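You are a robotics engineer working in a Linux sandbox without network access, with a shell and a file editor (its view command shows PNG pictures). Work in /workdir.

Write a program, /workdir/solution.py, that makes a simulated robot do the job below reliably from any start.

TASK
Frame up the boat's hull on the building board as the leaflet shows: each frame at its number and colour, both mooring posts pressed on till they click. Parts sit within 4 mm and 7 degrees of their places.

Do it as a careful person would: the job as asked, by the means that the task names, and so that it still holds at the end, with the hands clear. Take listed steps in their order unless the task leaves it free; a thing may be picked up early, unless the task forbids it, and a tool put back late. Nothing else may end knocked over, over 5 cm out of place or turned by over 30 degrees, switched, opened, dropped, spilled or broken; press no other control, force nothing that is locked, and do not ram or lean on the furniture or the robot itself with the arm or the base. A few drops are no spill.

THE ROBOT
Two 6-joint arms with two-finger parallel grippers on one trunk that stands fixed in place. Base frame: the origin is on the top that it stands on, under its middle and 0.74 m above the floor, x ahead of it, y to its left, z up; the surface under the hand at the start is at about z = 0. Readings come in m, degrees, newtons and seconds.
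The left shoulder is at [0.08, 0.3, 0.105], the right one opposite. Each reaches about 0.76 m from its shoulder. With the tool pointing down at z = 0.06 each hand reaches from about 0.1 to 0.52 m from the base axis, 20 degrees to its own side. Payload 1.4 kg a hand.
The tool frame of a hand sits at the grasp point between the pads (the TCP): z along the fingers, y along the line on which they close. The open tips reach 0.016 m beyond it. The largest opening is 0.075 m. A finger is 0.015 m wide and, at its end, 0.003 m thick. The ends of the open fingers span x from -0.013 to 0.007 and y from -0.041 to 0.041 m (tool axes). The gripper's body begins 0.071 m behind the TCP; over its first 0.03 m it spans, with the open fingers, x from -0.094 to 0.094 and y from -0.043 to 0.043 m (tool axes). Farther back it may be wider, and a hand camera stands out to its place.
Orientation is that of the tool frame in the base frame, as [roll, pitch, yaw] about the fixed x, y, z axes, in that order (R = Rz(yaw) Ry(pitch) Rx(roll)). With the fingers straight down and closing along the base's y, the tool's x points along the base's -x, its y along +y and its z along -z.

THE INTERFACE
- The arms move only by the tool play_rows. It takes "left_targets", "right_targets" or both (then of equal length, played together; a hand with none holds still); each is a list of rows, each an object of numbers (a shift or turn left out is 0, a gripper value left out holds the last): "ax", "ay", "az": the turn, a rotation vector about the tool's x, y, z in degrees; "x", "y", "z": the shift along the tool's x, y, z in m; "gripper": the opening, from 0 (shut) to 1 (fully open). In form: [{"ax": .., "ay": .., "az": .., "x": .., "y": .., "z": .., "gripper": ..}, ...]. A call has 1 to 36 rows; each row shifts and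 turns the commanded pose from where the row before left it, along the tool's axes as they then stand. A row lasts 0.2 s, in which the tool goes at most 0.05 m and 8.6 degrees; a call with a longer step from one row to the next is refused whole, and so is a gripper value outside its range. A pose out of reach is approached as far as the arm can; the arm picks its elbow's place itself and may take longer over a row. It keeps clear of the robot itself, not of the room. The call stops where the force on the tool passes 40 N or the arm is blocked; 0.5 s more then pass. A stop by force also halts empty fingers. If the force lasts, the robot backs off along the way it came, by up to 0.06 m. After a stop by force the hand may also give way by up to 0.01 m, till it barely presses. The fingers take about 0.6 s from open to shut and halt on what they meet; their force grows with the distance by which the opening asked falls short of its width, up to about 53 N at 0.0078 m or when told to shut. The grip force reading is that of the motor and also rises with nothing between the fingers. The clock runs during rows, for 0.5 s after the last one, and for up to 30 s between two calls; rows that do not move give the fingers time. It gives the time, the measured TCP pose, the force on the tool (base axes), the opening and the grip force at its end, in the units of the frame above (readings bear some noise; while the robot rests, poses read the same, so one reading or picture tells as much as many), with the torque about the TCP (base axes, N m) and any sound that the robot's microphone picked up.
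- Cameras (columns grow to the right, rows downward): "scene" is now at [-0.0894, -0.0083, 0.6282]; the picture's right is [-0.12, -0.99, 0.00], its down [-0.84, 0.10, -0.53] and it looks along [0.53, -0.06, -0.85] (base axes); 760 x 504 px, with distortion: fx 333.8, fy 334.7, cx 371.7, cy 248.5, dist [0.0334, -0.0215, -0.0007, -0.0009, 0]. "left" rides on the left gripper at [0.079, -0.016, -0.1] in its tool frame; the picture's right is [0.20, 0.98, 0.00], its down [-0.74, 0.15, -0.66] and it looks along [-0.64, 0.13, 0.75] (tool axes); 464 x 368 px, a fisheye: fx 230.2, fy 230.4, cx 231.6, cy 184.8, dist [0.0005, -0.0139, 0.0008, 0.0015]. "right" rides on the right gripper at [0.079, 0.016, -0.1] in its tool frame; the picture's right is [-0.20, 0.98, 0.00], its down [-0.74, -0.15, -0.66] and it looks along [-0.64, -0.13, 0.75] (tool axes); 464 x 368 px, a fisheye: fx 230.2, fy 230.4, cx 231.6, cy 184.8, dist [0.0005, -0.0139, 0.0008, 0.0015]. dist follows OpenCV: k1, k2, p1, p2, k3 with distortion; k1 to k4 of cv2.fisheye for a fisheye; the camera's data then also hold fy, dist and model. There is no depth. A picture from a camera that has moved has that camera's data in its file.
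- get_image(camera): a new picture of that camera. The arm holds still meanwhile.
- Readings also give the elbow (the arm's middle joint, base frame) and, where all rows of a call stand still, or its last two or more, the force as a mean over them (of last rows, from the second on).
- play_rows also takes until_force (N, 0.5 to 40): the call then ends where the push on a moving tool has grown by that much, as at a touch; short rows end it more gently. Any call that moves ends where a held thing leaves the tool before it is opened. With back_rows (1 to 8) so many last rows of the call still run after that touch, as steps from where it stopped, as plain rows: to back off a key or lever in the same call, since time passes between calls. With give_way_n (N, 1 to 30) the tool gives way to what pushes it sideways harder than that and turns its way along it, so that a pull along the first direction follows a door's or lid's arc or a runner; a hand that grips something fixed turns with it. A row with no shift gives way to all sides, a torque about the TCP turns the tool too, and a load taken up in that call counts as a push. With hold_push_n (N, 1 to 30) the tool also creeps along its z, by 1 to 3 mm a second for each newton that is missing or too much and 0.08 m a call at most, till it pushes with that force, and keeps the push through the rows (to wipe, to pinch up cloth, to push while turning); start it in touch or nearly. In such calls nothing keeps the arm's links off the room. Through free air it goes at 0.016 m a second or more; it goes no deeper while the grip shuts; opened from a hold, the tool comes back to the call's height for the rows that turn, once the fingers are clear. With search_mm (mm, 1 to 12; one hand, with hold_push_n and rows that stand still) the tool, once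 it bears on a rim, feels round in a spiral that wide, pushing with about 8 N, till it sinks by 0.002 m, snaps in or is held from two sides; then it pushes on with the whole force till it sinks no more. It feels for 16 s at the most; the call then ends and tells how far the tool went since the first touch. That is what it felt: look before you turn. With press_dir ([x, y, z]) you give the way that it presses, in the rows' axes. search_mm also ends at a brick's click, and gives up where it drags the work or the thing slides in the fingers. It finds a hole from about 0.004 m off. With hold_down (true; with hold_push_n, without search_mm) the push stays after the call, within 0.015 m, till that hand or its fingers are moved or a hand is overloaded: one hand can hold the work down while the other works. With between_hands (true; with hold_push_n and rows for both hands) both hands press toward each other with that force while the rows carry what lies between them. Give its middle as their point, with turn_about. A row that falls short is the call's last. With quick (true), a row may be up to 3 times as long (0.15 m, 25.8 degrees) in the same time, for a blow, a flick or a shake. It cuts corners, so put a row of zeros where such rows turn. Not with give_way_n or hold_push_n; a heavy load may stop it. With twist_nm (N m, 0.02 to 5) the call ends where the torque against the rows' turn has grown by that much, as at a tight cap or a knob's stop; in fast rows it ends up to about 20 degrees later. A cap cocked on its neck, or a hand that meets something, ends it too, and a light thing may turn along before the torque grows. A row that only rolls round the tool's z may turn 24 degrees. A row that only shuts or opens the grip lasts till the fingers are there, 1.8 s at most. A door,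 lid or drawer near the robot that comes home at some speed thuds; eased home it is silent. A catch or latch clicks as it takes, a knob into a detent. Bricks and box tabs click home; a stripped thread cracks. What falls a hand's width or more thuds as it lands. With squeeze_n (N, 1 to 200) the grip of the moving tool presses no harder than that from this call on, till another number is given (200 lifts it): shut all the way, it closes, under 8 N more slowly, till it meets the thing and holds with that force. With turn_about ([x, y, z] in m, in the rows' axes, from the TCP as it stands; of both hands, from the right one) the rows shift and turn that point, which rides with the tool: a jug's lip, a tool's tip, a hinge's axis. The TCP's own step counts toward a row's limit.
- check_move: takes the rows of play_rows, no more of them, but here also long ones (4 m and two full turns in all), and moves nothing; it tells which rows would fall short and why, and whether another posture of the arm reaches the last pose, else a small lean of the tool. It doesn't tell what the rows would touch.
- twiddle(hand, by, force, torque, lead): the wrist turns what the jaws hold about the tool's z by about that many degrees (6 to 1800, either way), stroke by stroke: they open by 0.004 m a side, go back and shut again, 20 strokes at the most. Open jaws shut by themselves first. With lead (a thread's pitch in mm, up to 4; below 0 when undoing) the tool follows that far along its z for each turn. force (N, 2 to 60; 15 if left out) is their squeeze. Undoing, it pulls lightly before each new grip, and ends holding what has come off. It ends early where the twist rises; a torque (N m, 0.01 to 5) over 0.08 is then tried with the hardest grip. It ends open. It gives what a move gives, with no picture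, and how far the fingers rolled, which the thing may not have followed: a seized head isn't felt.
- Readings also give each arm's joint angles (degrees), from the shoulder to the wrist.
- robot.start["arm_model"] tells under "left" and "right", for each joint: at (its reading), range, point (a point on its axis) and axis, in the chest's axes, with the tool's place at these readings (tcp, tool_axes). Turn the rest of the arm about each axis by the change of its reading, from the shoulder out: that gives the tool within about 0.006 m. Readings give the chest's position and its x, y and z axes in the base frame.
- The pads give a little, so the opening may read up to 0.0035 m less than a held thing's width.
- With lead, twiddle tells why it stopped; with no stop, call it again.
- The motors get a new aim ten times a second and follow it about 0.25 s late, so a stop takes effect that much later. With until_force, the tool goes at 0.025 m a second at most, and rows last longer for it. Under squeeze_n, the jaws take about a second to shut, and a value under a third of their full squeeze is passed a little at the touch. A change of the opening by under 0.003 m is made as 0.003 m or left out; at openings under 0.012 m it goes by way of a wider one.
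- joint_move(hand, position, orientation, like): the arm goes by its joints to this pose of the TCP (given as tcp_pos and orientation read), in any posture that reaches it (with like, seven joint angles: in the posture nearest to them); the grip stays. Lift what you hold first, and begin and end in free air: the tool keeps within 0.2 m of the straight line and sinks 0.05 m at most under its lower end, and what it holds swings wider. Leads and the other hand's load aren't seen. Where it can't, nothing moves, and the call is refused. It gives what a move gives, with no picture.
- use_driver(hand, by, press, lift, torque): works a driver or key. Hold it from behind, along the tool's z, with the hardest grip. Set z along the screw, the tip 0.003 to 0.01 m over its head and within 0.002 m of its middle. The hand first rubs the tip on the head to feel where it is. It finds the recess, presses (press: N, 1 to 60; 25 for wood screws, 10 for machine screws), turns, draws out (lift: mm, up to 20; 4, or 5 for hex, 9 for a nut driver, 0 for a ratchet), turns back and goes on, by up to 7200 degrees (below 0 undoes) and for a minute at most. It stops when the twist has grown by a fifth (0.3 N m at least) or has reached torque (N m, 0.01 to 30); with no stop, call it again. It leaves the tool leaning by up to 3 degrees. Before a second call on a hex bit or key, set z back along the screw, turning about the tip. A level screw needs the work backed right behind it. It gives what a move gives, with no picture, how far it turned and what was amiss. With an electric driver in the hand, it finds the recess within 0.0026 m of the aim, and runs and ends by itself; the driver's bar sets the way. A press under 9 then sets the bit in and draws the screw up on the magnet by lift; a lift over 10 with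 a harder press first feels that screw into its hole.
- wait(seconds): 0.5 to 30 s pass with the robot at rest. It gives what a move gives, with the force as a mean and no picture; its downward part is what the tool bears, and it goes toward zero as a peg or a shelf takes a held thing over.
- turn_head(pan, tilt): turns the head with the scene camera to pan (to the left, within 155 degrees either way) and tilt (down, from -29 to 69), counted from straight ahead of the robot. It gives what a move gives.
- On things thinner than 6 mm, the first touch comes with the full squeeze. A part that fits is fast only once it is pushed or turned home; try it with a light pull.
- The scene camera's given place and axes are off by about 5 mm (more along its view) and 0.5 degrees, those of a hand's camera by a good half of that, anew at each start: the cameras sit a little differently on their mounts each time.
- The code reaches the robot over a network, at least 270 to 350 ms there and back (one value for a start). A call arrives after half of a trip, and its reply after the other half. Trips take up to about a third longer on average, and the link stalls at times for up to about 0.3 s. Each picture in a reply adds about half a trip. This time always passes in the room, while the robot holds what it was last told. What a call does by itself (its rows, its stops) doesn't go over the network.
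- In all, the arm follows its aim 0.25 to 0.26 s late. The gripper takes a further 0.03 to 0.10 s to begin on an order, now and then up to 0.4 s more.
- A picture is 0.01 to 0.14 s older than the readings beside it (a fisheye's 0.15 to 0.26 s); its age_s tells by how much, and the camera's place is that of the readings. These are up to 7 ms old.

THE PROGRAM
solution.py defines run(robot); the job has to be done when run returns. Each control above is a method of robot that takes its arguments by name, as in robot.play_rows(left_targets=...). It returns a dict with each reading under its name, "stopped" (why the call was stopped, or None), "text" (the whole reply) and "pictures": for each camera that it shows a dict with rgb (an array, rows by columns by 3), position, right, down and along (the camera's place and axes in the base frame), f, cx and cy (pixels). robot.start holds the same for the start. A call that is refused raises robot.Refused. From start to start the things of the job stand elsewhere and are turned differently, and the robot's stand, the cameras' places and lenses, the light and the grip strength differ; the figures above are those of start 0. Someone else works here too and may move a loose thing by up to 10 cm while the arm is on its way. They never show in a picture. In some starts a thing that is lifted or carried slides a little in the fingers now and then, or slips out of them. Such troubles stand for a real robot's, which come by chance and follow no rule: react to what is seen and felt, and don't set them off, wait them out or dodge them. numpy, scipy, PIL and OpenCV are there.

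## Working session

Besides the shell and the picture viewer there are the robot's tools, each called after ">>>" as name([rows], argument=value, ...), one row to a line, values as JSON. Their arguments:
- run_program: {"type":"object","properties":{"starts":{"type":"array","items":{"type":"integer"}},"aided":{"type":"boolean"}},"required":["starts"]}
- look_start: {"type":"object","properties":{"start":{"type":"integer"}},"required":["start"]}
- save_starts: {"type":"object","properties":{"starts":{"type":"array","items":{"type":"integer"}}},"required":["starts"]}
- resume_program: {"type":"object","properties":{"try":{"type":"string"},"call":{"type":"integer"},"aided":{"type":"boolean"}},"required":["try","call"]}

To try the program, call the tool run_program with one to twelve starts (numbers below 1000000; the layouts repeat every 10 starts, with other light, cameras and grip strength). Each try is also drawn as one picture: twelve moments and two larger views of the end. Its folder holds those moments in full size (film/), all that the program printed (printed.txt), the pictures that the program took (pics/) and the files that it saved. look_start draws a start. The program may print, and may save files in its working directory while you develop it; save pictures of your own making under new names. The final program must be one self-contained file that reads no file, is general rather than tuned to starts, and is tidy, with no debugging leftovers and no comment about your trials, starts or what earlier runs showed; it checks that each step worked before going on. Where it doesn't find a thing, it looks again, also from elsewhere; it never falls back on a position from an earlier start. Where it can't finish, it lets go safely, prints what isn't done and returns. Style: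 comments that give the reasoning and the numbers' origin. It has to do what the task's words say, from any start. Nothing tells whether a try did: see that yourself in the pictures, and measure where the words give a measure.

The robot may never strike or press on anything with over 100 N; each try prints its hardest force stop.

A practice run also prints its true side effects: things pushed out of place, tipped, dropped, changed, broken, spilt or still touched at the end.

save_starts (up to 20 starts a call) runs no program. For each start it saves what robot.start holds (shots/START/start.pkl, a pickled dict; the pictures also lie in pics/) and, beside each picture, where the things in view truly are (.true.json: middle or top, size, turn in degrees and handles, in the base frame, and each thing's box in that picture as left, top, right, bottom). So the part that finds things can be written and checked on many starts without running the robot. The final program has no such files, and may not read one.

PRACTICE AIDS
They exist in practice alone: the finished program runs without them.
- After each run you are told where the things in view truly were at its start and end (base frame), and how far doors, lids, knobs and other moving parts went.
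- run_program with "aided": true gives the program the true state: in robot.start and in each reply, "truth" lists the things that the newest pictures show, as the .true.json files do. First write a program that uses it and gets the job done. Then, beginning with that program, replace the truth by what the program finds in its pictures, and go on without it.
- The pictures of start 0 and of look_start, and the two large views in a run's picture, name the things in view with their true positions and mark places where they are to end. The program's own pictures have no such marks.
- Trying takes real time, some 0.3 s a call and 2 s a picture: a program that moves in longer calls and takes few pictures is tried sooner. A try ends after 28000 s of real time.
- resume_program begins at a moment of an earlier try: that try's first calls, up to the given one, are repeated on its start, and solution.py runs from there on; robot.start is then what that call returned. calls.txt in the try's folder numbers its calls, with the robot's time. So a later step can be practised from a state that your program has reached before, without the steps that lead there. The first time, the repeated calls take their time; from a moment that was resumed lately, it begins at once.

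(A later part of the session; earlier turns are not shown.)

```bash
cd /workdir && cat src/g_arm.py src/e_kin.py
```

```text
# ---------------------------------------------------------------- the arms
# A finger's thickness and far edge at five levels of the tool's z, measured in the
# hand cameras' pictures.  Its near face lies at x = 7.
FINGER = np.array([(16, 2.5, -4.2), (0, 4.3, -20.8), (-16, 7.3, -33.8), (-34, 14.2, -49), (-50, 19.9, -60)])
TIP = pose(1.4, 0, 16)  # between the fingers' ends
FULL_OPENING = 75.0
STIFFNESS = np.array([200, 150, 170, 80, 20, 10.0])  # N m / rad, from the joints' give under a push
PARKED = np.array([115, 0, 75, 95, 0, 0.0])       # folded, beside and behind the work
OUT_OF_SIGHT = np.array([135, 28, 42, 97, 0, 0.0])  # hides none of the table from the scene camera


def finger_shell(sign):
    """The two faces of a finger that a hand camera sees; their edges tell where the camera sits."""
    front = [(0, 16)] + [(sign * thick, z) for z, thick, _ in FINGER] + [(0, -50)]
    inner = [(6.8, 16)] + [(far, z) for z, _, far in FINGER] + [(6.8, -50)]
    return Shape([Solid(front, 0, 6.8, 7, "hand"), Solid(inner, 1, -0.1, 0.1, "hand")])


def finger_bulk(sign):
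    """A little more than all that a finger and its slide can hide."""
    solids = [box((-94, 9), (-sign * 40, sign * 26), (-90, -47), "hand")]
    levels = np.linspace(16, -50, 9)
    thick, far = (np.interp(-levels, -FINGER[:, 0], FINGER[:, k]) for k in (1, 2))
    for k in range(8):
        outline = [(7.3, levels[k] + 0.3), (far[k] - 0.5, levels[k] + 0.3), (far[k + 1] - 0.5, levels[k + 1]), (7.3, levels[k + 1])]
        solids.append(Solid(outline, 1, *sorted((-sign * 0.3, sign * thick[k + 1])), "hand"))
    return Shape(solids)


def finger_pose(sign, opening):
    """The fingers splay by 2.5 degrees, so that their tips meet first."""
    return pose(0, sign * (opening / 2 - 0.2), 16, sign * 2.5) @ pose(z=-16)


FINGER_BULKS = {sign: finger_bulk(sign) for sign in (1, -1)}
WRIST_BULK = Shape([box((-80, -8), (-36, 36), (-215, -90), "hand"), box((-8, 108), (-38, 38), (-130, -86), "hand")])


def hand_bodies(tool, opening):
    """A hand as something that hides things and is in the way."""
    return [Node(finger_pose(sign, opening), None, tool, FINGER_BULKS[sign]) for sign in (1, -1)] + [
        Node(np.eye(4), None, tool, WRIST_BULK)]


def hand_balls(sign, opening):
    """Balls (x, y, z, radius) in the tool's frame that stand for the hand in checks for room."""
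    balls = []
    for z in (14.7, 10, 5, 0, -8, -16, -25, -34, -43):
        thick, far = (np.interp(-z, -FINGER[:, 0], FINGER[:, k]) for k in (1, 2))
        radius, splay = thick / 2, (16 - z) * 0.04
        balls += [(x, side * (opening / 2 + radius + splay), z, radius) for side in (1, -1)
                  for x in np.linspace(far + radius, 7 - radius, 2 if z > 3 else 3)]
    balls += [(x, y, -72, 16) for x in (-80, -55, -30, -6) for y in (-29, 0, 29)]
    balls += [(-44, 0, z, 34) for z in (-105, -140, -175)]
    return np.array(balls + [(20, -5 * sign, -114, 15), (50, -10 * sign, -108, 16), (85, -17 * sign, -107, 23)])


def camera_pose(picture):
    axes = Rotation.from_matrix(np.array([picture["right"], picture["down"], picture["along"]]).T)
    return pose(*np.array(picture["position"]) * 1000, *axes.as_rotvec(degrees=True))


class Mishap(Exception):
    """A step did not work out and has to be tried again."""


class Arm:
    """An arm's readings and command, and what the pictures have taught about its errors.

    The readings are off by a few degrees in the joints.  Those offsets, and the foot's place
    relative to the board, are learnt by a Kalman filter; `fix` is what is left over at one place."""

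    def __init__(self, robot, side):
        self.robot, self.side, self.sign = robot, side, 1 if side == "left" else -1
        self.foot = pose(60, 300 * self.sign)
        self.error, self.error_doubt = np.zeros(9), np.diag(np.square([1.5, 1, 1, 2.5, 1.5, 3.5, 6, 6, 1.5]))
        self.fix, self.fresh, self.held, self.snapped, self.other = np.eye(4), True, None, False, None
        self.lag, self.sides, self.glides = np.zeros(6), np.ones(6), 0
        self.friction = np.array([0.05, 0.2, 0.3, 0.7, 0.65, 0.6])
        self.tool = Node(np.eye(4))
        self.palm = Node(np.eye(4), parent=self.tool)
        self.shells = [Node(np.eye(4), None, self.tool, finger_shell(sign)) for sign in (1, -1)]
        self.note(robot.start)
        self.aim = self.joints
        self.mount = inv(self.foot @ links(self.joints)[-1]) @ camera_pose(robot.start["pictures"][side])
        self.camera = Node(self.mount, [2, 2, 3.4, 0.3, 0.3, 0.3], self.tool)

    def note(self, reply):
        self.reply = reply
        self.snapped |= "snap" in reply["text"]
        turned = Rotation.from_euler("xyz", reply[self.side + "_orientation"], degrees=True)
        reading = pose(*np.array(reply[self.side + "_tcp_pos"]) * 1000, *turned.as_rotvec(degrees=True))
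        self.joints = solve(inv(self.foot) @ reading)
        self.tool.local = self.true_pose(self.joints) @ self.fix
        self.opening = reply[self.side + "_width"] * 1000
        self.hand = hand_bodies(self.tool, self.opening)
        for shell, finger in zip(self.shells, self.hand):
            shell.local = finger.local

    def in_the_way(self):
        """The other hand is parked, unless it holds something."""
        return self.other.hand if self.other.held else []

    def true_pose(self, joints, error=None):
        error = self.error if error is None else error
        return shifted(self.foot, error[6:]) @ links(joints + error[:6])[-1]

    def joints_for(self, tools):
        return solve(inv(shifted(self.foot, self.error[6:])) @ tools @ inv(self.fix)) - self.error[:6]

    def picture(self):
        """A view from the hand camera, with the tool expected where the readings put it."""
        reply = self.robot.get_image(camera=self.side)
        picture = reply["pictures"][self.side]
        self.snapped |= "snap" in reply["text"]
        self.joints = solve(inv(self.foot) @ camera_pose(picture) @ inv(self.mount))
        slopes = self.slopes()
        # Play in the gears: about 0.25 degrees in the wrist, less in the large joints.
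        play = np.diag(np.square([0.12, 0.12, 0.12, 0.3, 0.3, 0.3, 0.6, 0.6, 0.6]))
        doubt = slopes @ (play + self.error_doubt * self.fresh) @ slopes.T
        self.tool.expect(self.true_pose(self.joints) @ self.fix, doubt)
        return View(picture, self.camera, self.hand[:2] + self.in_the_way())

    def snapshot(self):
        """A view that keeps its own pose when the arm moves on."""
        view = self.picture()
        tool = Node(self.tool.local, self.tool.doubt)
        view.node, view.fingers = Node(self.camera.local, None, tool), hand_bodies(tool, self.opening)[:2]
        return view

    def slopes(self):
        back = inv(self.true_pose(self.joints))
        return np.stack([step_of(back @ self.true_pose(self.joints, self.error + nudge)) * 100
                         for nudge in np.eye(9) * 0.01], 1)

    def learn(self, result):
        """Take over the tool pose that a fit found."""
        if self.fresh:
            gain = self.error_doubt @ self.slopes().T @ np.linalg.inv(self.tool.doubt)
            self.error = self.error + gain @ step_of(inv(self.tool.prior) @ self.tool.local)
            self.error_doubt = self.error_doubt - gain @ (self.tool.doubt - result.spread(self.tool)) @ gain.T
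            self.error_doubt += np.diag(np.square([0.05] * 6 + [0.3] * 3))  # they change with posture
        self.fix, self.fresh = inv(self.true_pose(self.joints)) @ self.tool.local, False

    def balls(self, joints, opening, load=None):
        """Centres (in the room) and radii of the hand's and the links' balls, for a stack of joints."""
        frames = [shifted(self.foot, self.error[6:]) @ frame for frame in links(joints + self.error[:6])]
        hand = hand_balls(self.sign, opening)
        if load is not None:
            hand = np.vstack([hand, np.insert(load, 3, 2, 1)])
        centres = [np.einsum("nij,kj->nki", frames[4][:, :3, :3], hand[:, :3]) + frames[4][:, None, :3, 3]]
        for one, other, count in ((3, 2, 2), (2, 1, 5), (1, 0, 5)):
            share = np.arange(count)[:, None] / count
            centres.append(frames[one][:, None, :3, 3] * (1 - share) + frames[other][:, None, :3, 3] * share)
        return np.concatenate(centres, 1), np.concatenate([hand[:, 3], np.full(12, 40.0)])

    def play(self, aims, opening=None, **options):
        """Take the command through these joints, one in each row; False if the call was stopped."""
        rows = [dict(zip(("x", "y", "z", "ax", "ay", "az"), map(float, step * [1e-3, 1e-3, 1e-3, 1, 1, 1])))
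                for step in self.steps([self.aim, *aims])]
        if opening is not None:
            rows[0]["gripper"] = float(np.clip(opening / FULL_OPENING, 0, 1))
        for first in range(0, len(rows), 36):
            self.note(self.robot.play_rows(**{self.side + "_targets": rows[first:first + 36]}, **options))
            stopped = self.reply["stopped"] or "out of reach" in self.reply["text"]
            # After a stop, the robot counts on from where it is.
            self.aim = self.joints if stopped else aims[:first + 36][-1]
            if self.held and (self.opening < 1.2 or "left the tool" in self.reply["text"]):
                part, self.held = self.held, None
                part.lose(fell=True)
                raise Mishap(f"the {part.name} slipped out of the fingers")
            if stopped:
                return False
        return True

    @staticmethod
    def steps(joints):
        tools = links(np.array(joints))[-1]
        return [step_of(inv(one) @ other) for one, other in zip(tools, tools[1:])]

    def paced(self, path, pace, rest=0):
        """Aims along a path of joints, at most `pace` mm apart, and `rest` more at its end."""
        corners = np.array([self.aim, *path])
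        fine = np.vstack([np.linspace(one, other, 8, endpoint=False) for one, other in zip(corners, corners[1:])]
                         + [corners[-1:]])
        effort = [max(norm(step[:3]) / pace, norm(step[3:]) / min(pace / 2, 7.5)) for step in self.steps(fine)]
        effort = np.cumsum([0] + effort) + np.arange(len(fine)) * 1e-9
        marks = np.linspace(0, effort[-1], int(np.ceil(effort[-1])) + 1)[1:]
        return [*np.stack([np.interp(marks, effort, joint) for joint in fine.T], 1)] + [corners[-1]] * rest

    def aim_for(self, tools):
        return self.joints_for(tools) + self.lag

    def line(self, goal, pace, rest=0):
        """Aims along the straight line to a true pose."""
        start = self.true_pose(self.aim - self.lag) @ self.fix
        step = step_of(inv(start) @ goal)
        shares = np.linspace(0, 1, 2 + int(norm(step[:3]) / 15))[1:]
        return self.paced(self.aim_for(np.array([start @ pose(*step * share) for share in shares])), pace, rest)

    def glide(self, goal):
        """Come down to a true pose so that it can be hit again.

        The joints stick, so small corrections do nothing or too much.  Each joint is
        therefore backed off past its friction and eased in from the side that the way
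        on down keeps it on.  It then trails its aim by much the same `lag` every time."""
        joints = self.joints_for(goal)
        back = self.joints_for(pose(z=10) @ goal) - joints
        if not self.glides:
            self.sides = np.where(back < -0.01, -1, 1)
            self.lag = -self.sides * self.friction
        back = self.sides * np.maximum(np.abs(back), [0, 1, 1, 2.4, 2.6, 2.6])
        x, y = links(np.array([joints, joints + back]))[-1][:, :2, 3].T
        back[0] = -np.diff(np.arctan2(y, x))[0] / DEG  # the pan hardly sticks; it undoes the swing
        aim = joints + self.lag
        if not self.play(self.paced([aim + back], 12, 2) + [aim + back * share for share in (0.7, 0.45, 0.25, 0.1, 0, 0)]):
            return False
        self.glides += 1
        log("       lag", self.sides * (self.joints - aim), step_of(links(self.joints)[-1])[:3] - step_of(links(joints)[-1])[:3])
        self.lag = self.lag + (aim - self.joints - self.lag) * (0.85 if self.glides == 1 else 0.6)
        self.friction += (-self.sides * self.lag - self.friction) * 0.15
        return True

    def nudge(self, motions):
        """Take the command, as it stands, through these motions of the room's frame."""
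        return self.play(list(self.joints_for(np.array(motions) @ self.true_pose(self.aim) @ self.fix)))

    def shift(self, offsets):
        return self.nudge([pose(*offset) for offset in offsets])

    def springs(self, point):
        """The change of aim that makes a force of one newton, along each axis, at a point of the load."""
        local = apply(inv(self.true_pose(self.joints)), point)
        lever = np.array([apply(self.true_pose(self.joints + nudge), local) - point for nudge in np.eye(6) * 0.01]) * 100
        return lever / STIFFNESS[:, None] / 1000 / DEG ** 2

    def grip(self, opening):
        self.play([self.aim] * 2, opening)


class Room:
    """All that the arms must keep clear of."""

    def __init__(self):
        self.bodies, self.gaps = [], None

    def family(self, root):
        """A thing and all that it bears."""
        return [body for body in self.bodies if root in body.chain()]

    def set_clutter(self, masks):
        self.gaps = [cv2.distanceTransform((~mask).astype(np.uint8), cv2.DIST_L2, 5) * CELL - CELL / 2 for mask in masks]

    def distance(self, points, limits, without=(), also=()):
        """How far the points are from everything, as far as their limits."""
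        x, y, z = points.T
        result = np.minimum(limits, np.hypot(x, y) - 45)  # the camera's mast
        if self.gaps:
            def gap(kind, ahead):
                cells = np.rint((np.stack([ahead, y]) - CELLS[0, 0, :2, None]) / CELL).astype(int)
                return self.gaps[kind][cells[0].clip(0, len(CELLS) - 1), cells[1].clip(0, CELLS.shape[1] - 1)]

            # The low things on the table are at most 50 mm high; the cards lean back by about 30 degrees.
            result = np.minimum(result, np.hypot(gap(0, x), (z - 50).clip(0)))
            result = np.minimum(result, np.hypot(gap(1, x - 0.5 * z), (z - 260).clip(0)))
        for body in [*self.bodies, *also]:
            if body not in without:
                result = body.shape.distance(apply(inv(body.world()), points), result)
        return result

    def clearance(self, arm, joints, opening, load=None, without=(), floor=0.0, enough=30.0):
        """The least gap between the arm and anything else, for each of a stack of joints."""
        centres, radii = arm.balls(joints, opening, load)
        limits = np.minimum(radii + enough, centres[..., 2] - floor)
        limits[:, -12:] = radii[-12:] + enough
        for y in (300, -300):  # the other arm's foot, and the hand against its own
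            column = np.linalg.norm(centres - np.clip(centres, [60, y, 0], [60, y, 130 if y * arm.sign > 0 else 400]), axis=-1)
            count = len(radii) - (5 if y * arm.sign > 0 else 0)
            limits[:, :count] = np.minimum(limits, column - 70)[:, :count]
        upper_arm = np.linalg.norm(centres[:, :-12, None] - centres[:, None, -5:], axis=-1).min(-1) - 50
        limits[:, :-12] = np.minimum(limits[:, :-12], upper_arm)
        gaps = self.distance(centres.reshape(-1, 3), limits.ravel(), without, arm.in_the_way()).reshape(limits.shape)
        return (gaps - radii).min(1)


# ---------------------------------------------------------------- the arms' geometry
# Link sizes are from robot.start["arm_model"].  The joints are pan, shoulder, elbow
# (0 when straight), wrist pitch, wrist side and roll.  All of this works on stacks of poses.

UPPER_ARM, FOREARM, WRIST = 264.0, 252.24, 74.0
SHOULDER, GRASP_POINT = np.array([20.0, 0.0, 105.0]), np.array([44.0, 0.0, 166.3])
JOINT_LOW = np.array([-148, -88, 10, -74, -88, -118.0])
JOINT_HIGH = np.array([148, 118, 161, 101.7, 88, 118.0])
DOWN = pose(ay=180)


def spin(axis, angles):
    angles = np.asarray(angles, float) * DEG
    i, j = (axis + 1) % 3, (axis + 2) % 3
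    result = np.tile(np.eye(4), angles.shape + (1, 1))
    result[..., i, i] = result[..., j, j] = np.cos(angles)
    result[..., j, i], result[..., i, j] = np.sin(angles), -np.sin(angles)
    return result


def pointing(heading, pitch):
    """The tool's turn with the camera opposite `heading`, and the fingers `pitch` ahead of down."""
    return spin(2, heading) @ spin(1, -np.asarray(pitch, float)) @ DOWN


def links(joints):
    """Frames of the shoulder, elbow, wrist, wrist's side joint and tool, seen from the arm's foot."""
    q = np.moveaxis(np.asarray(joints, float), -1, 0)
    shoulder = spin(2, q[0]) @ pose(*SHOULDER) @ spin(1, q[1])
    elbow = shoulder @ pose(z=UPPER_ARM) @ spin(1, q[2])
    wrist = elbow @ pose(z=FOREARM) @ spin(1, q[3])
    side = wrist @ pose(z=WRIST) @ DOWN @ spin(0, q[4])
    return shoulder, elbow, wrist, side, side @ spin(2, q[5]) @ DOWN @ pose(*GRASP_POINT)


def solve(tools):
    """Joints for tool poses seen from the arm's foot; the elbow is straight where they are too far."""
    centre = tools[..., :3, 3] - tools[..., :3, :3] @ GRASP_POINT
    pan = np.arctan2(centre[..., 1], centre[..., 0]) / DEG
    rest = spin(2, -pan) @ tools @ DOWN
    lean = np.arctan2(rest[..., 0, 2], rest[..., 2, 2]) + np.pi
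    out = np.hypot(centre[..., 0], centre[..., 1]) - SHOULDER[0] - WRIST * np.sin(lean)
    up = centre[..., 2] - SHOULDER[2] - WRIST * np.cos(lean)
    elbow = np.arccos(np.clip((out ** 2 + up ** 2 - UPPER_ARM ** 2 - FOREARM ** 2) / (2 * UPPER_ARM * FOREARM), -1, 1))
    shoulder = np.arctan2(out, up) - np.arctan2(FOREARM * np.sin(elbow), UPPER_ARM + FOREARM * np.cos(elbow))
    return np.stack([pan * DEG, shoulder, elbow, lean - shoulder - elbow, np.arcsin(np.clip(-rest[..., 1, 2], -1, 1)),
                     np.arctan2(rest[..., 1, 0], rest[..., 1, 1])], -1) / DEG


def leeway(joints):
    """Degrees to the nearest joint limit."""
    return np.minimum(joints - JOINT_LOW, JOINT_HIGH - joints).min(-1)
```

```bash
cd /workdir && cat src/h_plan.py
```

```text
# ---------------------------------------------------------------- parts, grips and seats

def pinches(places, headings, level, width):
    """Ways to hold an upright part, as (tool pose in the part's frame, width, price).

    A place is (x, y, the height that no finger may pass, price); the pads are to meet the part at height `level`."""
    rows = []
    for (x, y, floor, price), heading, pitch in itertools.product(places, headings, range(-15, 61, 5)):
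        rise = 5.6 * abs(np.sin(pitch * DEG))  # half the tip's width
        ahead = max(level - floor - rise, 0) * np.tan(pitch * DEG) * 0.6
        tip = pose(x, y, floor + rise, az=heading) @ pose(ahead) @ pointing(0, pitch)
        rows.append((tip @ inv(TIP), width, price + (max(pitch - 25, -pitch, 0) / 15) ** 2))
    return rows


def clamps(points, axis, width, depths):
    """Ways to hold a fallen part from any side, closing along one of its axes with the tips so far past a point."""
    closing = (pose(az=-90), np.eye(4), pose(ax=90))[axis]
    return [(pose(*point) @ closing @ pose(ay=angle) @ pose(z=depth, az=flip) @ inv(TIP), width, 8 / (1 + depth))
            for point, depth, angle, flip in itertools.product(points, depths, range(0, 360, 10), (0, 180))]


class Grips:
    def __init__(self, rows):
        self.poses, self.widths, self.prices = (np.array(column, float) for column in zip(*rows))


class Gate:
    """A height above its seat at which a part can catch, at one of its `ends`, on its way down.

    It is to pass so far `aside` in x and y; the `play` in x and y is 0 where that way does not matter.
    A gate that is too tight to be hit is felt for, with a `draw` to that x, aiming so far (`depth`) below it."""

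    def __init__(self, height, play, aside=(0, 0), ends=(0,), draw=0, depth=0):
        self.height, self.play, self.ends, self.draw, self.depth = height, np.array(play, float), np.array(ends), draw, depth
        self.place = np.append(aside, height).astype(float)

    def level(self, error):
        """The height of the part's highest end."""
        return error[2] + (-self.ends * error[4] * DEG).max()

    def hover(self, tilt):
        """Where the part's lowest end is a good 2 mm above the gate, even when it is 0.3 degrees off."""
        return self.place + UP * (2 + (self.ends * tilt * DEG).max() + np.ptp(self.ends) / 200)


class Hunch:
    """The odds of where a gate lies by the pictures' measure, which is a little biased.  Each miss rules out a place."""

    OFFSETS = np.stack(np.meshgrid(*[np.linspace(-3, 3, 61)] * 2), -1)

    def __init__(self, gate):
        self.play, self.firmness = gate.play, 1.0
        spread = np.square(self.OFFSETS / 0.6).sum(-1)
        self.odds = np.exp(-spread / 2) + 0.04 * np.exp(-spread / 12)

    def miss(self, offset):
        gap = (self.OFFSETS - offset) * (self.play > 0) / (self.play + 1e-9)
        self.odds *= 1 - 0.8 * np.exp(-np.square(gap).sum(-1))

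    def best(self):
        """Where to aim, given that the arm scatters by 0.3 mm."""
        odds = cv2.GaussianBlur(self.odds, (0, 0), 3)
        return np.append(self.OFFSETS[np.unravel_index(odds.argmax(), odds.shape)] * (self.play > 0), 0)


class Seat:
    """A place for a part, in the frame of what bears it (None for the table, or in the `air`).

    The part is clear of its neighbours `rise` above the place, and goes in with this `tilt` about y."""

    def __init__(self, bearer, local, rise, gates=(), tilt=0.0, air=False):
        self.bearer, self.local, self.rise, self.gates, self.tilt, self.air = bearer, local, rise, gates, tilt, air

    def world(self):
        return self.local if self.bearer is None else self.bearer.world() @ self.local

    def passes(self):
        """Offsets, in the room, at which the hand needs room on its way in and out."""
        offsets = [0 * UP, 10 * UP] + ([gate.place + 8 * UP for gate in self.gates] or [20 * UP])
        offsets = np.array(offsets + [np.append(offsets[2][:2], max(self.rise, LOOK_HEIGHT))])
        return offsets * UP + offsets * (1 - UP) @ self.world()[:3, :3].T


class Part(Node):
    """A loose part; it looks the same after a turn by `period` (1 for a round one), and so in all its `ways`.

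    The `grips` can put it into one of its `homes`, the `rescues` only get it off the table, where it
    can lie on one of its `faces` (given as turns)."""

    def __init__(self, name, shape, paint, period, homes, grips, rescues=(), faces=()):
        super().__init__(np.eye(4), on_table(1, 1), None, shape)
        self.name, self.paint, self.period, self.homes = name, paint, period, homes
        self.middle, self.faces = shape.corners.mean(0), [np.eye(4)] + [pose(0, 0, 0, *face) for face in faces]
        self.radius = norm(shape.high - self.middle)
        turns = [pose(az=yaw) for yaw in range(0, 360, max(period, 30))]
        if len(shape.solids) == 1 and shape.solids[0].is_box:  # a plain bar has no top or bottom
            turns += [one @ pose(ax=180) for one in turns]
        self.ways = np.array([pose(*self.middle) @ one @ pose(*-self.middle) for one in turns])
        # The last ball is the camera's.  It is a third wider than the camera, which may thus come that much nearer.
        grips = [row for row in grips if self.gaps(*row[:2])[-1] > -7.5]
        self.grips, self.rescues = Grips(grips), Grips(grips + [row for row in rescues if self.gaps(*row[:2]).min() > 2])
        self.seat = self.last_seat = None
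        self.done = self.fell = False

    def gaps(self, hold, width):
        """How far each of the open hand's balls is from the part, up to 4 mm."""
        balls = hand_balls(1, width + 2 * OPEN_GAP)
        return self.shape.distance(apply(hold, balls[:, :3]), balls[:, 3] + 4) - balls[:, 3]

    def distance_between(self, one, other):
        """How far the part's corners are, at most, from one pose to the other."""
        corners = apply(one, self.shape.corners)
        return min(np.linalg.norm(apply(other @ way, self.shape.corners) - corners, axis=1).max() for way in self.ways)

    def rest_in(self, seat, doubt):
        self.seat, self.last_seat, self.parent, self.fell = seat, seat, seat.bearer, False
        self.expect(seat.local, doubt)

    def lose(self, fell):
        """It is no longer known where the part is; its pose is the last that it had."""
        self.seat, self.fell = None, fell
        if fell:
            self.local, self.parent = self.world(), None

    def shun(self, hold):
        """Make a grip that has failed dearer, and those much like it."""
        for grips in (self.grips, self.rescues):
            off = inv(hold @ TIP) @ grips.poses @ TIP
            grips.prices += 5 * ((np.linalg.norm(off[:, :3, 3], axis=1) < 4) & (off[:, 2, 2] > 0.98))

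    def centre(self):
        return apply(self.world(), self.middle)

    def error(self, seat):
        """The step from the seat to where the part is, the nearest way round."""
        step = min((step_of(inv(seat.world()) @ self.world() @ way) for way in self.ways), key=lambda step: norm(step[3:]))
        return step * [1, 1, 1, 1, 1, self.period > 1]


def make_parts(board):
    """The parts in the leaflet's order."""
    # The keel passes the blocks well clear of the stern stop, then slides back to it and dips its bow behind the bow stop.
    gates = [Gate(22, (0, 1.2), (12, 0), (-165, 160)), Gate(9, (2.1, 0), (-1, 0), (180,))]
    keel = Part("keel", keel_shape(), "ply", 360, [Seat(board, pose(z=BOARD_TOP), 50, gates, 0.6)],
                pinches([(x, 0, 16, (x / 50) ** 2) for x in range(-120, 121, 40)], (0, 180), 28, 6),
                clamps([(x, 0, 20) for x in (-40, 0, 40)], 2, 40, (2, 6)), [(90, 0, 0), (-90, 0, 0)])
    parts = [keel]
    for k, x in enumerate(STATIONS):
        homes = [Seat(keel, pose(x, 0, 6, az=yaw), 70, [Gate(34, (1.2, 2.5)), Gate(14, (0, 1.1))]) for yaw in (0, 180)]
        sides = [(0, SECTIONS[k][level] - 2, LEVELS[level] - 4) for level in (5, 4, 3)]
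        # The tongue between the notches is 38 mm wide; it counts as less, so that the open fingers stand mid-notch.
        tongue = clamps([(0, 0, 56)], 1, 35.5 if k < 7 else 64.5, (0.5, 2.5, 4)) * (k > 0)
        parts.append(Part(f"frame {k + 1}", frame_shape(k), "ply", 180, homes,
                          pinches([(0, y, 38, (y / 10) ** 2) for y in (-14, -7, 0, 7, 14)], (90,), 48, 4),
                          clamps([(0, 11, 30)], 2, 60, (1, 2.5, 6)) + clamps(sides + [(0, 11, 3)], 0, 4, (7, 12)) + tongue,
                          [(0, 90, 0)]))
    for name, paint, x, side in (("servo bed", "navy", -40, 26), ("motor bed", "copper", 0, 32), ("ballast saddle", "lead", 40, 24)):
        # A bed goes in between the frames on the robot's side of the keel, since the arms barely reach that high over it.
        homes = [Seat(keel, pose(x, 0, 28, az=90 - 90 * sign), 50, [Gate(38, (1.2, 0), (0, -13 * sign)), Gate(12, (0, 1))])
                 for sign in (1, -1)]
        places = [(x, 0, side - depth, (x / 5) ** 2 + price) for x in (-3, 0, 3, 6) for depth, price in ((12, 0), (8.5, 2))]
        parts.append(Part(name, bed_shape(paint), paint, 180, homes, pinches(places, (0,), side - 5, 36),
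                          clamps([(0, 0, 16)], 1, 36, (4,)) + clamps([(0, 0, 16)], 0, 33, (4,)),
                          [(90, 0, 0), (0, 90, 0), (180, 0, 0)]))
    # The camera cannot see a held stringer's far end.  So the near end goes in first and is set against
    # the end frame; the far end then drops in by itself.
    gates = [Gate(10, (2, 0.9), (-2.5, 0), (0, 37)), Gate(0, (1, 0), (0.3, 0))]
    homes = [Seat(keel, pose(0, y, 56, az=yaw) @ pose(100), 25, gates, 3) for y in (NOTCH_Y, -NOTCH_Y) for yaw in (0, 180)]
    for name in ("first stringer", "second stringer"):
        parts.append(Part(name, stringer_shape(), "cedar", 180, homes, pinches([(-20, 0, -1, 0), (20, 0, -1, 2)], (0, 180), 5, 8),
                          clamps([(-100, 0, 5)], 2, 10, (3,)) + clamps([(-100, 0, 5)], 1, 8, (4,)), [(90, 0, 0)]))
    for name, end in (("afterdeck", -1), ("foredeck", 1)):
        places = [(-end * 44.8, 0, 5.5, 0)]
        gates = [Gate(15.5, (2, 0.8), (2.5 * end, 0)), Gate(4.3, (0, 0), (2.5 * end, 0), draw=-11 * end, depth=4)]
        homes = [Seat(keel, pose(end * PEG_X, 0, SHEER), 30, gates, 4 * end)]
        parts.append(Part(name, deck_shape(end), "deck", 360, homes,
                          pinches(places, (0, 180), 11, 26) + pinches(places, (90, 270), 11, 27.6)))
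    gates = [Gate(11.5, (1.4, 0.6), (-0.8, 0), draw=5, depth=9.5)]
    homes = [Seat(keel, pose(x, 0, 70, az=90), 25, gates, -7) for x in (-PEG_X, PEG_X)]
    grips = [row for heading in range(-60, 61, 30) for row in pinches([(0, 0, 5, (heading / 30) ** 2)], (heading,), 13, 16)]
    for name in ("first post", "second post"):
        parts.append(Part(name, post_shape(), "brass", 1, homes, grips, clamps([(0, 0, 7)], 1, 16, (5,)), [(0, 90, 0)]))
    return parts


# ---------------------------------------------------------------- planning

OPEN_GAP, RELEASE_GAP = 5.0, 2.5  # between each finger and the part, before taking it and after letting go
LOOK_HEIGHT = 40.0
STOP_PRICE = 7.0
Move = collections.namedtuple("Move", "price arm way hold width seat")


def outward(tools):
    """The way in which open fingers come off what lies between them: upward if they can, else straight back."""
    closing = tools[..., :3, 1]
    return unit(np.where(np.abs(closing[..., 2:]) < 0.85, UP - closing * closing[..., 2:], -tools[..., :3, 2]))


def cheapest(moves):
    return min((move for move in moves if move and np.isfinite(move.price)), key=lambda move: move.price, default=None)


class Planner:
    """Finds a part's next move by pricing every arm, grip and seat."""

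    def __init__(self, room, arms, part, homes, grips):
        self.room, self.arms, self.part, self.homes, self.grips = room, arms, part, homes, grips
        self.ends = {arm: self.strain(arm, homes, grips, RELEASE_GAP) for arm in arms}

    def strain(self, arm, seats, grips, gap, chosen=True):
        """For each seat and each grip, the price of the hand's lack of room there.

        8 mm of room are plenty; near a joint's limit, a degree counts as a millimetre."""
        tools = np.array([seat.world() @ pose(ay=seat.tilt) for seat in seats])[:, None] @ grips.poses
        passes = np.stack([seat.passes() for seat in seats], 1)[:, :, None]
        stack = np.repeat(tools[None], len(passes), 0)
        stack[..., :3, 3] += passes * (1 - UP) + passes[..., 2:] * outward(tools)
        joints = arm.joints_for(stack)
        ease = np.minimum(leeway(joints).min(0) - 2, 8.0) * chosen
        stretched = ((36 - joints[:-1, ..., 2].min(0)).clip(0) / 5) ** 2  # a nearly straight elbow is hard to steer
        for width, there in itertools.product(set(grips.widths), joints):
            some = (ease > 0) & (grips.widths == width)
            if some.any():
                gaps = self.room.clearance(arm, there[some], width + 2 * gap, without=[self.part], floor=-2, enough=8)
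                ease[some] = np.minimum(ease[some], gaps)
        return np.where(ease > 0, (8 - ease) ** 2 / 8 + 3 / (ease + 0.2).clip(0.2) + stretched, np.inf)

    def takes(self, arm, places, grips, chosen=True):
        """Prices by place, way and grip; a place is a pose and how far the part has to rise from it."""
        seats = [Seat(None, place @ way, rise) for place, rise in places for way in self.part.ways]
        return self.strain(arm, seats, grips, OPEN_GAP, chosen).reshape(len(places), len(self.part.ways), -1) + grips.prices

    def onward(self, arm, stops):
        """The price of bringing the part home from each of the stops."""
        end = self.ends[arm].min(0)
        return (self.takes(arm, [(stop.world(), stop.rise) for stop in stops], self.grips, np.isfinite(end)) + end).min((1, 2))

    def starts(self, grips):
        holders = [arm for arm in self.arms if arm.held is self.part]
        return {arm: self.takes(arm, [(self.part.world(), self.part.seat.rise)], grips)[0] for arm in self.arms if arm not in holders}

    def move(self, arm, grips, start, seats, ends):
        prices = start.min(0) + ends
        seat, grip = np.unravel_index(prices.argmin(), prices.shape)
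        return Move(prices.min(), arm, self.part.ways[start[:, grip].argmin()], grips.poses[grip], grips.widths[grip], seats[seat])

    def home(self):
        grips = self.grips
        return cheapest(self.move(arm, grips, start, self.homes, self.ends[arm]) for arm, start in self.starts(grips).items())

    def to_stop(self, stops, grips, onward=None):
        """The best move to one of the stops; unless given, the price of going home from there counts too."""
        if not stops:
            return None
        if onward is None:
            onward = np.min([self.onward(arm, stops) for arm in self.arms], 0)
        moves = []
        for arm, start in self.starts(grips).items():
            ends = self.strain(arm, stops, grips, RELEASE_GAP, np.isfinite(start.min(0) + onward[:, None]))
            moves.append(self.move(arm, grips, start, stops, ends + onward[:, None] + STOP_PRICE))
        return cheapest(moves)

    def to_other_hand(self):
        """The best way to hold the part up, upright, so that the other hand can take it home."""
        grips, moves = self.part.rescues, []
        stops = [Seat(None, pose(x, y, z, az=yaw) @ pose(*-self.part.middle), 10, air=True)
                 for x, y, z, yaw in itertools.product((260, 330), (-70, 0, 70), (170, 230), range(0, 360, 30))]
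        for arm, start in self.starts(grips).items():
            (other,) = set(self.arms) - {arm}
            onward = self.onward(other, stops)
            ends = self.strain(arm, stops, grips, RELEASE_GAP, np.isfinite(start.min(0) + onward[:, None]))
            for _ in range(25):  # the giving hand is in the way, so the best grips are priced again with it
                move = self.move(arm, grips, start, stops, ends + onward[:, None])
                if not np.isfinite(move.price):
                    break
                hand = hand_bodies(Node(move.seat.world() @ move.hold), move.width)
                self.room.bodies += hand
                more = self.onward(other, [move.seat])[0] - onward[stops.index(move.seat)]
                del self.room.bodies[-len(hand):]
                moves.append(move._replace(price=move.price + more + 2 * STOP_PRICE))
                ends[:, (grips.poses == move.hold).all((1, 2))] = np.inf
        return cheapest(moves)


def route(room, arm, goal, opening):
    """Joints from here to the goal, with the shoulder raising the hand over what lies between."""
    load = None
    if arm.held:
        load = apply(inv(arm.tool.world()) @ arm.held.world(), arm.held.shape.points[::12])
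    ways = np.linspace(arm.aim, goal, 3 + int(np.abs(goal - arm.aim).max() / 6))
    lifts = np.arange(0, 64, 3.0)
    grid = ways[:, None] - lifts[:, None] * np.eye(6)[1]
    # Nothing that may have been overlooked on the table is higher than 70 mm.
    gaps = room.clearance(arm, grid.reshape(-1, 6), opening, load, [arm.held], floor=70).reshape(len(ways), -1)
    wanted = np.minimum(gaps.max(1, keepdims=True) - 1, 25)
    needed = lifts[(gaps >= wanted).argmax(1)]
    needed = np.max([np.roll(np.pad(needed, 1, "edge"), shift)[1:-1] for shift in (-1, 0, 1)], 0)
    needed = np.minimum(np.maximum.accumulate(needed), np.maximum.accumulate(needed[::-1])[::-1])
    return [*(ways - needed[:, None] * np.eye(6)[1]), goal]
```

```bash
cd /workdir && cat src/f_find.py src/a_base.py
```

```text
# ---------------------------------------------------------------- finding things
# With no idea where a thing is, its coloured silhouette is tried, at every turn,
# on each patch of its colour.  The edge fit then gives the exact place.

def hue_of(logs):
    return logs[..., [0, 2]] - logs[..., 1:2]


class Search:
    """A picture's colours, balanced on the green table, and the things already known in it."""

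    def __init__(self, view):
        self.view, self.eye = view, view.node.world()[:3, 3]
        self.pixels = np.stack(np.meshgrid(*map(np.arange, view.size)), -1)
        self.rays = view.rays(self.pixels)
        logs = np.log(view.smooth + 10)
        table, some = PAINT_LOG[TABLE], logs[self.rays[..., 2] < -0.5][::5]
        for width in (0.12, 0.08, 0.05, 0.05):  # the commonest hue near green is the table's
            weight = np.exp(-0.5 * (((hue_of(some) - hue_of(table)) / width) ** 2).sum(-1))
            table = weight @ some / weight.sum()
        self.logs = logs - (table - PAINT_LOG[TABLE]).astype(np.float32)
        self.maps = np.stack([self.likeness(self.logs, paint) for paint in range(len(PAINTS))])
        self.maps[:, ~view.inside(self.pixels, 1)] = 0
        self.known, self.taken = [], np.zeros(view.size[::-1], bool)

    @staticmethod
    def likeness(logs, paint):
        """0 to 1.  Shade darkens a face by up to two thirds and takes some of its colour."""
        wanted = hue_of(PAINT_LOG[paint])
        hue = np.linalg.norm(hue_of(logs) - wanted, axis=-1) / (0.1 + 0.17 * norm(wanted))
        light = logs.mean(-1) - PAINT_LOG[paint].mean()
        light /= np.where(light > 0, 0.5, 0.45 if paint == PAINT_INDEX["white"] else 0.8)
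        return (1 / (1 + 0.25 * (hue ** 2 + light ** 2) ** 2)).astype(np.float32)

    def claim(self, bodies):
        self.known += bodies
        self.taken |= (cast(self.eye, self.rays.reshape(-1, 3), bodies)[2] > 0).reshape(self.taken.shape)

    def slide(self, root, bodies, reach):
        """The best score of the silhouette as it slides over the table, and the pose for it."""
        corners = self.view.project(np.vstack([apply(body.world(), body.shape.corners) for body in bodies]))
        low, high = corners.min(0), corners.max(0)
        pitch = max(1.0, np.sqrt((high - low).prod() / 1200))
        grid = np.stack(np.meshgrid(*[np.arange(a - 3 * pitch, b + 3 * pitch, pitch) for a, b in zip(low, high)]), -1)
        rays = self.view.rays(grid.reshape(-1, 2))
        depth, paint, _ = cast(self.eye, rays, bodies)
        own = (paint != TABLE).reshape(grid.shape[:2]).astype(np.uint8)
        rim = (cv2.dilate(own, np.ones((5, 5))) > cv2.dilate(own, np.ones((2, 2)))).ravel()
        counts = np.bincount(paint)[paint]
        weight = np.where(paint != TABLE, counts ** -0.3, 0)  # small patches of another colour tell much
        weight = 0.65 * weight / max(weight.sum(), 1e-9) + 0.35 * rim / max(rim.sum(), 1)
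        used = np.nonzero(weight)[0]
        steps = np.linspace(-reach, reach, 11)
        shifts = np.stack([*np.meshgrid(steps, steps), np.zeros((11, 11))], -1).reshape(-1, 3)
        middle = apply(bodies[0].world(), bodies[0].shape.corners.mean(0))
        moved = grid.reshape(-1, 2)[used] + (self.view.project(middle + shifts) - self.view.project(middle))[:, None]
        x, y = np.moveaxis(np.rint(moved).astype(int).clip(0, self.view.size - 1), -1, 0)
        scores = np.where(self.taken[y, x], 0.45, self.maps[paint[used], y, x]) @ weight[used]
        return scores.max(), shifted(root.local, shifts[scores.argmax()])

    def patches(self, paint, size, height, count):
        """Places within the arms' reach where the paint stands out from its surroundings."""
        x, y = np.meshgrid(np.arange(-40.0, 760, 3), np.arange(-800.0, 800, 3))
        places = np.stack([x, y, np.full(x.shape, height)], -1)
        pixels = self.view.project(places)
        seen = self.view.sample(pixels, self.maps[paint] * ~self.taken) * self.view.inside(pixels, 1)
        rating = cv2.GaussianBlur(seen, (0, 0), size / 12) - 0.8 * cv2.GaussianBlur(seen, (0, 0), size / 4)
        rating[(np.hypot(x - 80, np.abs(y) - 300) > 660) | (x < 40)] = -1
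        for _ in range(count):
            best = np.unravel_index(rating.argmax(), rating.shape)
            yield places[best] * [1, 1, 0]
            rating[np.hypot(x - x[best], y - y[best]) < size * 0.7] = -1

    def locate(self, root, bodies, paint, period=360, count=5):
        """Put `root`, which carries the bodies, where they show best; returns the score (0 to 1)."""
        root.local = np.eye(4)
        corners = np.vstack([apply(body.world(), body.shape.corners) for body in bodies])
        middle, extent = (corners.min(0) + corners.max(0)) / 2, np.ptp(corners, axis=0)
        size, pitch = np.sqrt(extent[:2].prod()), np.clip(2400 / extent[:2].max(), 8, 20)
        centring, results = pose(-middle[0], -middle[1]), []

        def best_of(poses, reach):
            tried = []
            for root.local in poses:
                tried.append(self.slide(root, bodies, reach))
            return max(tried, key=lambda result: result[0])

        for place in self.patches(PAINT_INDEX[paint], size, middle[2], count):
            results.append(best_of([pose(*place, az=yaw) @ centring for yaw in np.arange(0, period, pitch)], size / 3))
        results = sorted(results, key=lambda result: -result[0])[:3]
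        if period == 360:  # only details tell the two ends of a long thing apart
            results.append((0, results[0][1] @ inv(centring) @ pose(az=180) @ centring))
        for k, (_, rough) in enumerate(results):
            turns = [0] if period == 1 else np.linspace(-0.6, 0.6, 5) * pitch
            _, rough = best_of([rough @ inv(centring) @ pose(az=yaw) @ centring for yaw in turns], size / 10)
            root.expect(rough, on_table(4, pitch / 3))
            shown = fit([self.view], bodies, bodies + self.known, [root], reach=6).support(*bodies)[0]
            results[k] = (self.slide(root, bodies, 1)[0] * (0.5 + 0.5 * shown), root.local)
        score, found = max(results, key=lambda result: result[0])
        root.expect(found)
        return score

    def colour_at(self, points):
        return np.median(self.view.sample(self.view.project(points)[None], self.logs)[0], 0)

    def clutter(self):
        """Masks, over the table's cells, of whatever else lies there and of the tall white cards."""
        pixels = self.view.project(CELLS)
        unknown = 1 - cv2.dilate(self.taken.astype(np.uint8), np.ones((7, 7)))
        greenish = np.linalg.norm(hue_of(self.logs) - hue_of(PAINT_LOG[TABLE]), axis=-1) < 0.17
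        low = cv2.morphologyEx(~greenish * unknown, cv2.MORPH_OPEN, np.ones((3, 3)))
        white = cv2.blur(self.maps[PAINT_INDEX["white"]] * unknown, (25, 25)) > 0.45
        tall = cv2.morphologyEx(low, cv2.MORPH_OPEN, np.ones((15, 15))) * cv2.dilate(white * low, np.ones((21, 21)))
        robot = (CELLS[..., 0] < 110) | (np.hypot(CELLS[..., 0] - 60, np.abs(CELLS[..., 1]) - 320) < 110)
        low, tall = (self.view.sample(pixels, mask.astype(np.float32)) > 0.5 for mask in (low, tall))
        return low & ~robot, tall & (CELLS[..., 0] > 300)  # nearer white is the robot's own


def on_table(shift, yaw):
    """The doubt of a thing that stands flat on something level."""
    return [shift, shift, 0.05, 0.03, 0.03, yaw]


CELL = 4.0
CELLS = np.stack([*np.meshgrid(np.arange(-100, 900, CELL), np.arange(-900, 900, CELL), indexing="ij"),
                  np.zeros((250, 450))], -1)


def skin(shape):
    """Points on a shape as seen along each axis, with that axis times their share of the area, and their paints."""
    extent, rows = shape.high - shape.low, []
    counts = np.ceil(extent / np.sqrt(extent.prod() / extent.min() / 120)).astype(int)
    for axis, sign in itertools.product(range(3), (1, -1)):
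        cells = np.where(np.arange(3) == axis, 1, counts)
        grid = (np.stack(np.indices(cells), -1).reshape(-1, 3) + 0.5) / cells * extent + shape.low
        eye = shape.corners.mean(0) + sign * 1e4 * np.eye(3)[axis]
        depth, paints, owners = cast(eye, unit(grid - eye), [Node(np.eye(4), shape=shape)])
        area = sign * np.eye(3)[axis] * extent.prod() / extent[axis] / cells.prod()
        rows += [(eye + ray * far, area, paint) for ray, far, paint, met in zip(unit(grid - eye), depth, paints, owners) if met]
    return map(np.array, zip(*rows))


class Hunt:
    """Finds a fallen part, however it lies, in a few close views of a place.

    A pose gains for each pixel whose colour it explains better than the known things do."""

    def __init__(self, views, part, bodies, place):
        self.views, self.part, self.bodies, self.place = views, part, bodies, place
        self.rng, self.last, self.layers = np.random.default_rng(0), part.world(), []
        self.near = [body for body in bodies if body.shape.distance(apply(inv(body.world()), [place]), np.array([120.0])) < 120]
        self.free = [view.node.parent for view in views]
        for root in dict.fromkeys(body.chain()[-1] for body in self.near):
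            if root.doubt is not None:
                root.expect(root.local, turned_doubt(root.local, on_table(4, 2.5)))
                self.free.append(root)
        if self.near:
            fit(views, self.near, bodies, self.free)
        self.points, self.areas, paints = skin(part.shape)
        own, self.paints = np.unique(paints, return_inverse=True)
        self.areas *= np.bincount(self.paints)[self.paints, None] ** -0.3  # small patches tell much
        for view in views:
            search = Search(view)
            depth, paint, _ = (column.reshape(search.taken.shape) for column in
                               cast(search.eye, search.rays.reshape(-1, 3), bodies + view.fingers))
            explained = np.max([search.maps[k] * cv2.dilate((paint == k).astype(np.uint8), np.ones((5, 5)))
                                for k in np.unique(paint)], 0)
            search.maps[PLY] = search.maps[[PLY, LIT_PLY]].max(0)
            self.layers.append((depth, np.log((search.maps[own] + 0.1) / (explained + 0.1))))
        # Heights of what the part may rest on, every 2 mm.
        grid, eye = np.insert(np.stack(np.indices((301, 301)), -1) * 2.0 - 300, 2, 0, -1), place * (1 - UP) + 1e4 * UP
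        rays = unit(grid.reshape(-1, 3) - 1e4 * UP)
        self.heights = (1e4 + cast(eye, rays, bodies)[0] * rays[:, 2]).reshape(301, 301).clip(0)

    def gain(self, poses):
        total = 0
        for view, (depth, gains) in zip(self.views, self.layers):
            seen = (inv(view.node.world()) @ poses).astype(np.float32)
            back = seen[:, :3, :3].transpose(0, 2, 1)
            points = self.points.astype(np.float32) @ back + seen[:, None, :3, 3]
            far = np.sqrt(np.einsum("nki,nki->nk", points, points))
            size = -np.einsum("nki,nki->nk", self.areas.astype(np.float32) @ back, points) / far
            x, y = np.moveaxis(np.rint(view.lens(points)).astype(int).clip(0, view.size - 1), -1, 0)
            total += (gains[self.paints, y, x] * size.clip(0) * (far < depth[y, x] + 3)).sum(1)
        return total

    def rested(self, poses):
        """The same poses, raised or lowered till the part rests on something."""
        points = self.points @ poses[:, :3, :3].transpose(0, 2, 1) + poses[:, None, :3, 3]
        x, y = np.moveaxis(np.rint((points - self.place)[..., :2] / 2 + 150).astype(int).clip(0, 300), -1, 0)
        poses[:, 2, 3] += (self.heights[x, y] - points[..., 2]).max(1)
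        return poses

    def scattered(self, poses, shifts, angles, level):
        """The poses, moved and turned at random about the part's middle; `level` ones only turn about the vertical."""
        turns = self.rng.normal(size=(len(poses), 3)) * angles * (UP if level else 1)
        middles = poses[:, :3, :3] @ self.part.middle + poses[:, :3, 3] + self.rng.normal(size=(len(poses), 3)) * shifts
        result = poses.copy()
        result[:, :3, :3] = Rotation.from_rotvec(turns, degrees=True).as_matrix() @ poses[:, :3, :3]
        result[:, :3, 3] = middles - result[:, :3, :3] @ self.part.middle
        return self.rested(result) if level else result

    def guesses(self, face, count=6000):
        """The two likeliest poses on a face, or on none: the best of many random ones climb by ever smaller steps."""
        part, level = self.part, face is not None
        start = pose(az=yaw_of(self.last)) @ face if level else self.last
        start = shifted(start, self.place - apply(start, part.middle))
        poses = self.scattered(np.tile(start, (count, 1, 1)), self.rng.uniform(8, 50, (count, 1)),
                               self.rng.choice([7, 40, 150], (count, 1)), level)
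        poses = poses if level else self.rested(poses)
        gains = np.concatenate([self.gain(some) for some in np.split(poses, 6)])
        for size, kept in zip(np.geomspace(8, 1, 16), np.geomspace(100 if level else 250, 20, 16).astype(int)):
            poses = poses[np.argsort(-gains)[:kept]]
            sizes = np.tile(np.linspace(0, size, 12), kept)[:, None]
            tries = self.scattered(np.repeat(poses, 12, 0), sizes, sizes * 70 / part.radius, level)
            table = self.gain(tries).reshape(kept, 12)
            poses, gains = tries.reshape(kept, 12, 4, 4)[np.arange(kept), table.argmax(1)], table.max(1)
        best, *others = poses[np.argsort(-gains)]
        return [best] + [other for other in others if part.distance_between(best, other) > 8][:1]

    def best(self):
        """Put the part where it shows best; returns the share of its edges that show there."""
        part, results, starts = self.part, [], [node.local for node in self.free]
        swing = 200 / part.radius
        # Most things that fall a short way stay upright.
        for odds, face in [(1, part.faces[0])] + [(0.85, face) for face in part.faces[1:]] + [(0.8, None)]:
            for node, start in zip(self.free, starts):
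                node.local = start
            for guess in self.guesses(face):
                for node, start in zip(self.free, starts):
                    node.local = start
                part.expect(guess, [3, 3, 3, swing, swing, swing] if face is None else turned_doubt(guess, [3, 3, 0.7, 1, 1, swing]))
                result = fit(self.views, [part] + self.near, self.bodies + [part], [part] + self.free, 7)
                share, count = result.support(part)
                results.append((odds * share ** 1.5 * self.gain(part.local[None])[0], share * (count > 30), [node.local for node in result.free]))
                log("      hunt", part.name, results[-1][0], share, count, apply(part.local, part.middle), np.arccos(part.local[2, 2]) / DEG)
        _, share, poses = max(results, key=lambda result: result[0])
        for node, found in zip([part] + self.free, poses):
            node.local = found
        return share

    def bearer(self):
        """What the part rests on or leans against, or None if it lies on the bare table; it is then set level."""
        part = self.part
        points = apply(part.local, part.shape.points)
        for body in self.near:
            if body.shape.distance(apply(inv(body.world()), points), np.full(len(points), 3.0)).min() < 3:
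                return body.chain()[-1]
        axis = max([*part.local[:3, :3].T, *-part.local[:3, :3].T], key=lambda axis: axis[2])
        if axis[2] > 0.9992:  # within 2.3 degrees
            part.local = pose(*part.centre(), *np.cross(axis, UP) / DEG) @ shifted(part.local, -part.centre())
        part.local = shifted(part.local, -UP * apply(part.local, part.shape.points)[:, 2].min())
        return None


def turned_doubt(local, spreads):
    """The doubt of a node, given its six standard deviations along the room's axes."""
    axes = block_diag(local[:3, :3], local[:3, :3])
    return axes.T @ np.diag(np.square(spreads)) @ axes
import collections
import itertools

import cv2
import numpy as np
from scipy.linalg import block_diag
from scipy.optimize import linear_sum_assignment
from scipy.spatial.transform import Rotation

# ---------------------------------------------------------------- poses
# Lengths are in mm and angles in degrees, except at the robot's interface.
# A pose is a 4 x 4 matrix; a "step" is (x, y, z, turn about x, y, z).

DEG = np.pi / 180
UP = np.array([0.0, 0.0, 1.0])


def turn(vector):
    """Rotation matrix of a rotation vector."""
    return cv2.Rodrigues(np.asarray(vector, float) * DEG)[0]


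def turn_of(matrix):
    """Rotation vector of a rotation matrix."""
    return Rotation.from_matrix(matrix[:3, :3]).as_rotvec(degrees=True)


def pose(x=0.0, y=0.0, z=0.0, ax=0.0, ay=0.0, az=0.0):
    result = np.eye(4)
    result[:3, :3] = turn([ax, ay, az])
    result[:3, 3] = x, y, z
    return result


def step_of(matrix):
    return np.concatenate([matrix[:3, 3], turn_of(matrix)])


def inv(matrix):
    result = np.eye(4)
    result[:3, :3] = matrix[:3, :3].T
    result[:3, 3] = -matrix[:3, :3].T @ matrix[:3, 3]
    return result


def apply(matrix, points):
    return np.asarray(points, float) @ matrix[:3, :3].T + matrix[:3, 3]


def shifted(matrix, offset):
    """The same pose, moved along the outer frame's axes."""
    result = matrix.copy()
    result[:3, 3] += offset
    return result


def yaw_of(matrix):
    return np.arctan2(matrix[1, 0], matrix[0, 0]) / DEG


def unit(vectors):
    return vectors / (np.linalg.norm(vectors, axis=-1, keepdims=True) + 1e-12)


def norm(vector):
    return float(np.linalg.norm(vector))
```

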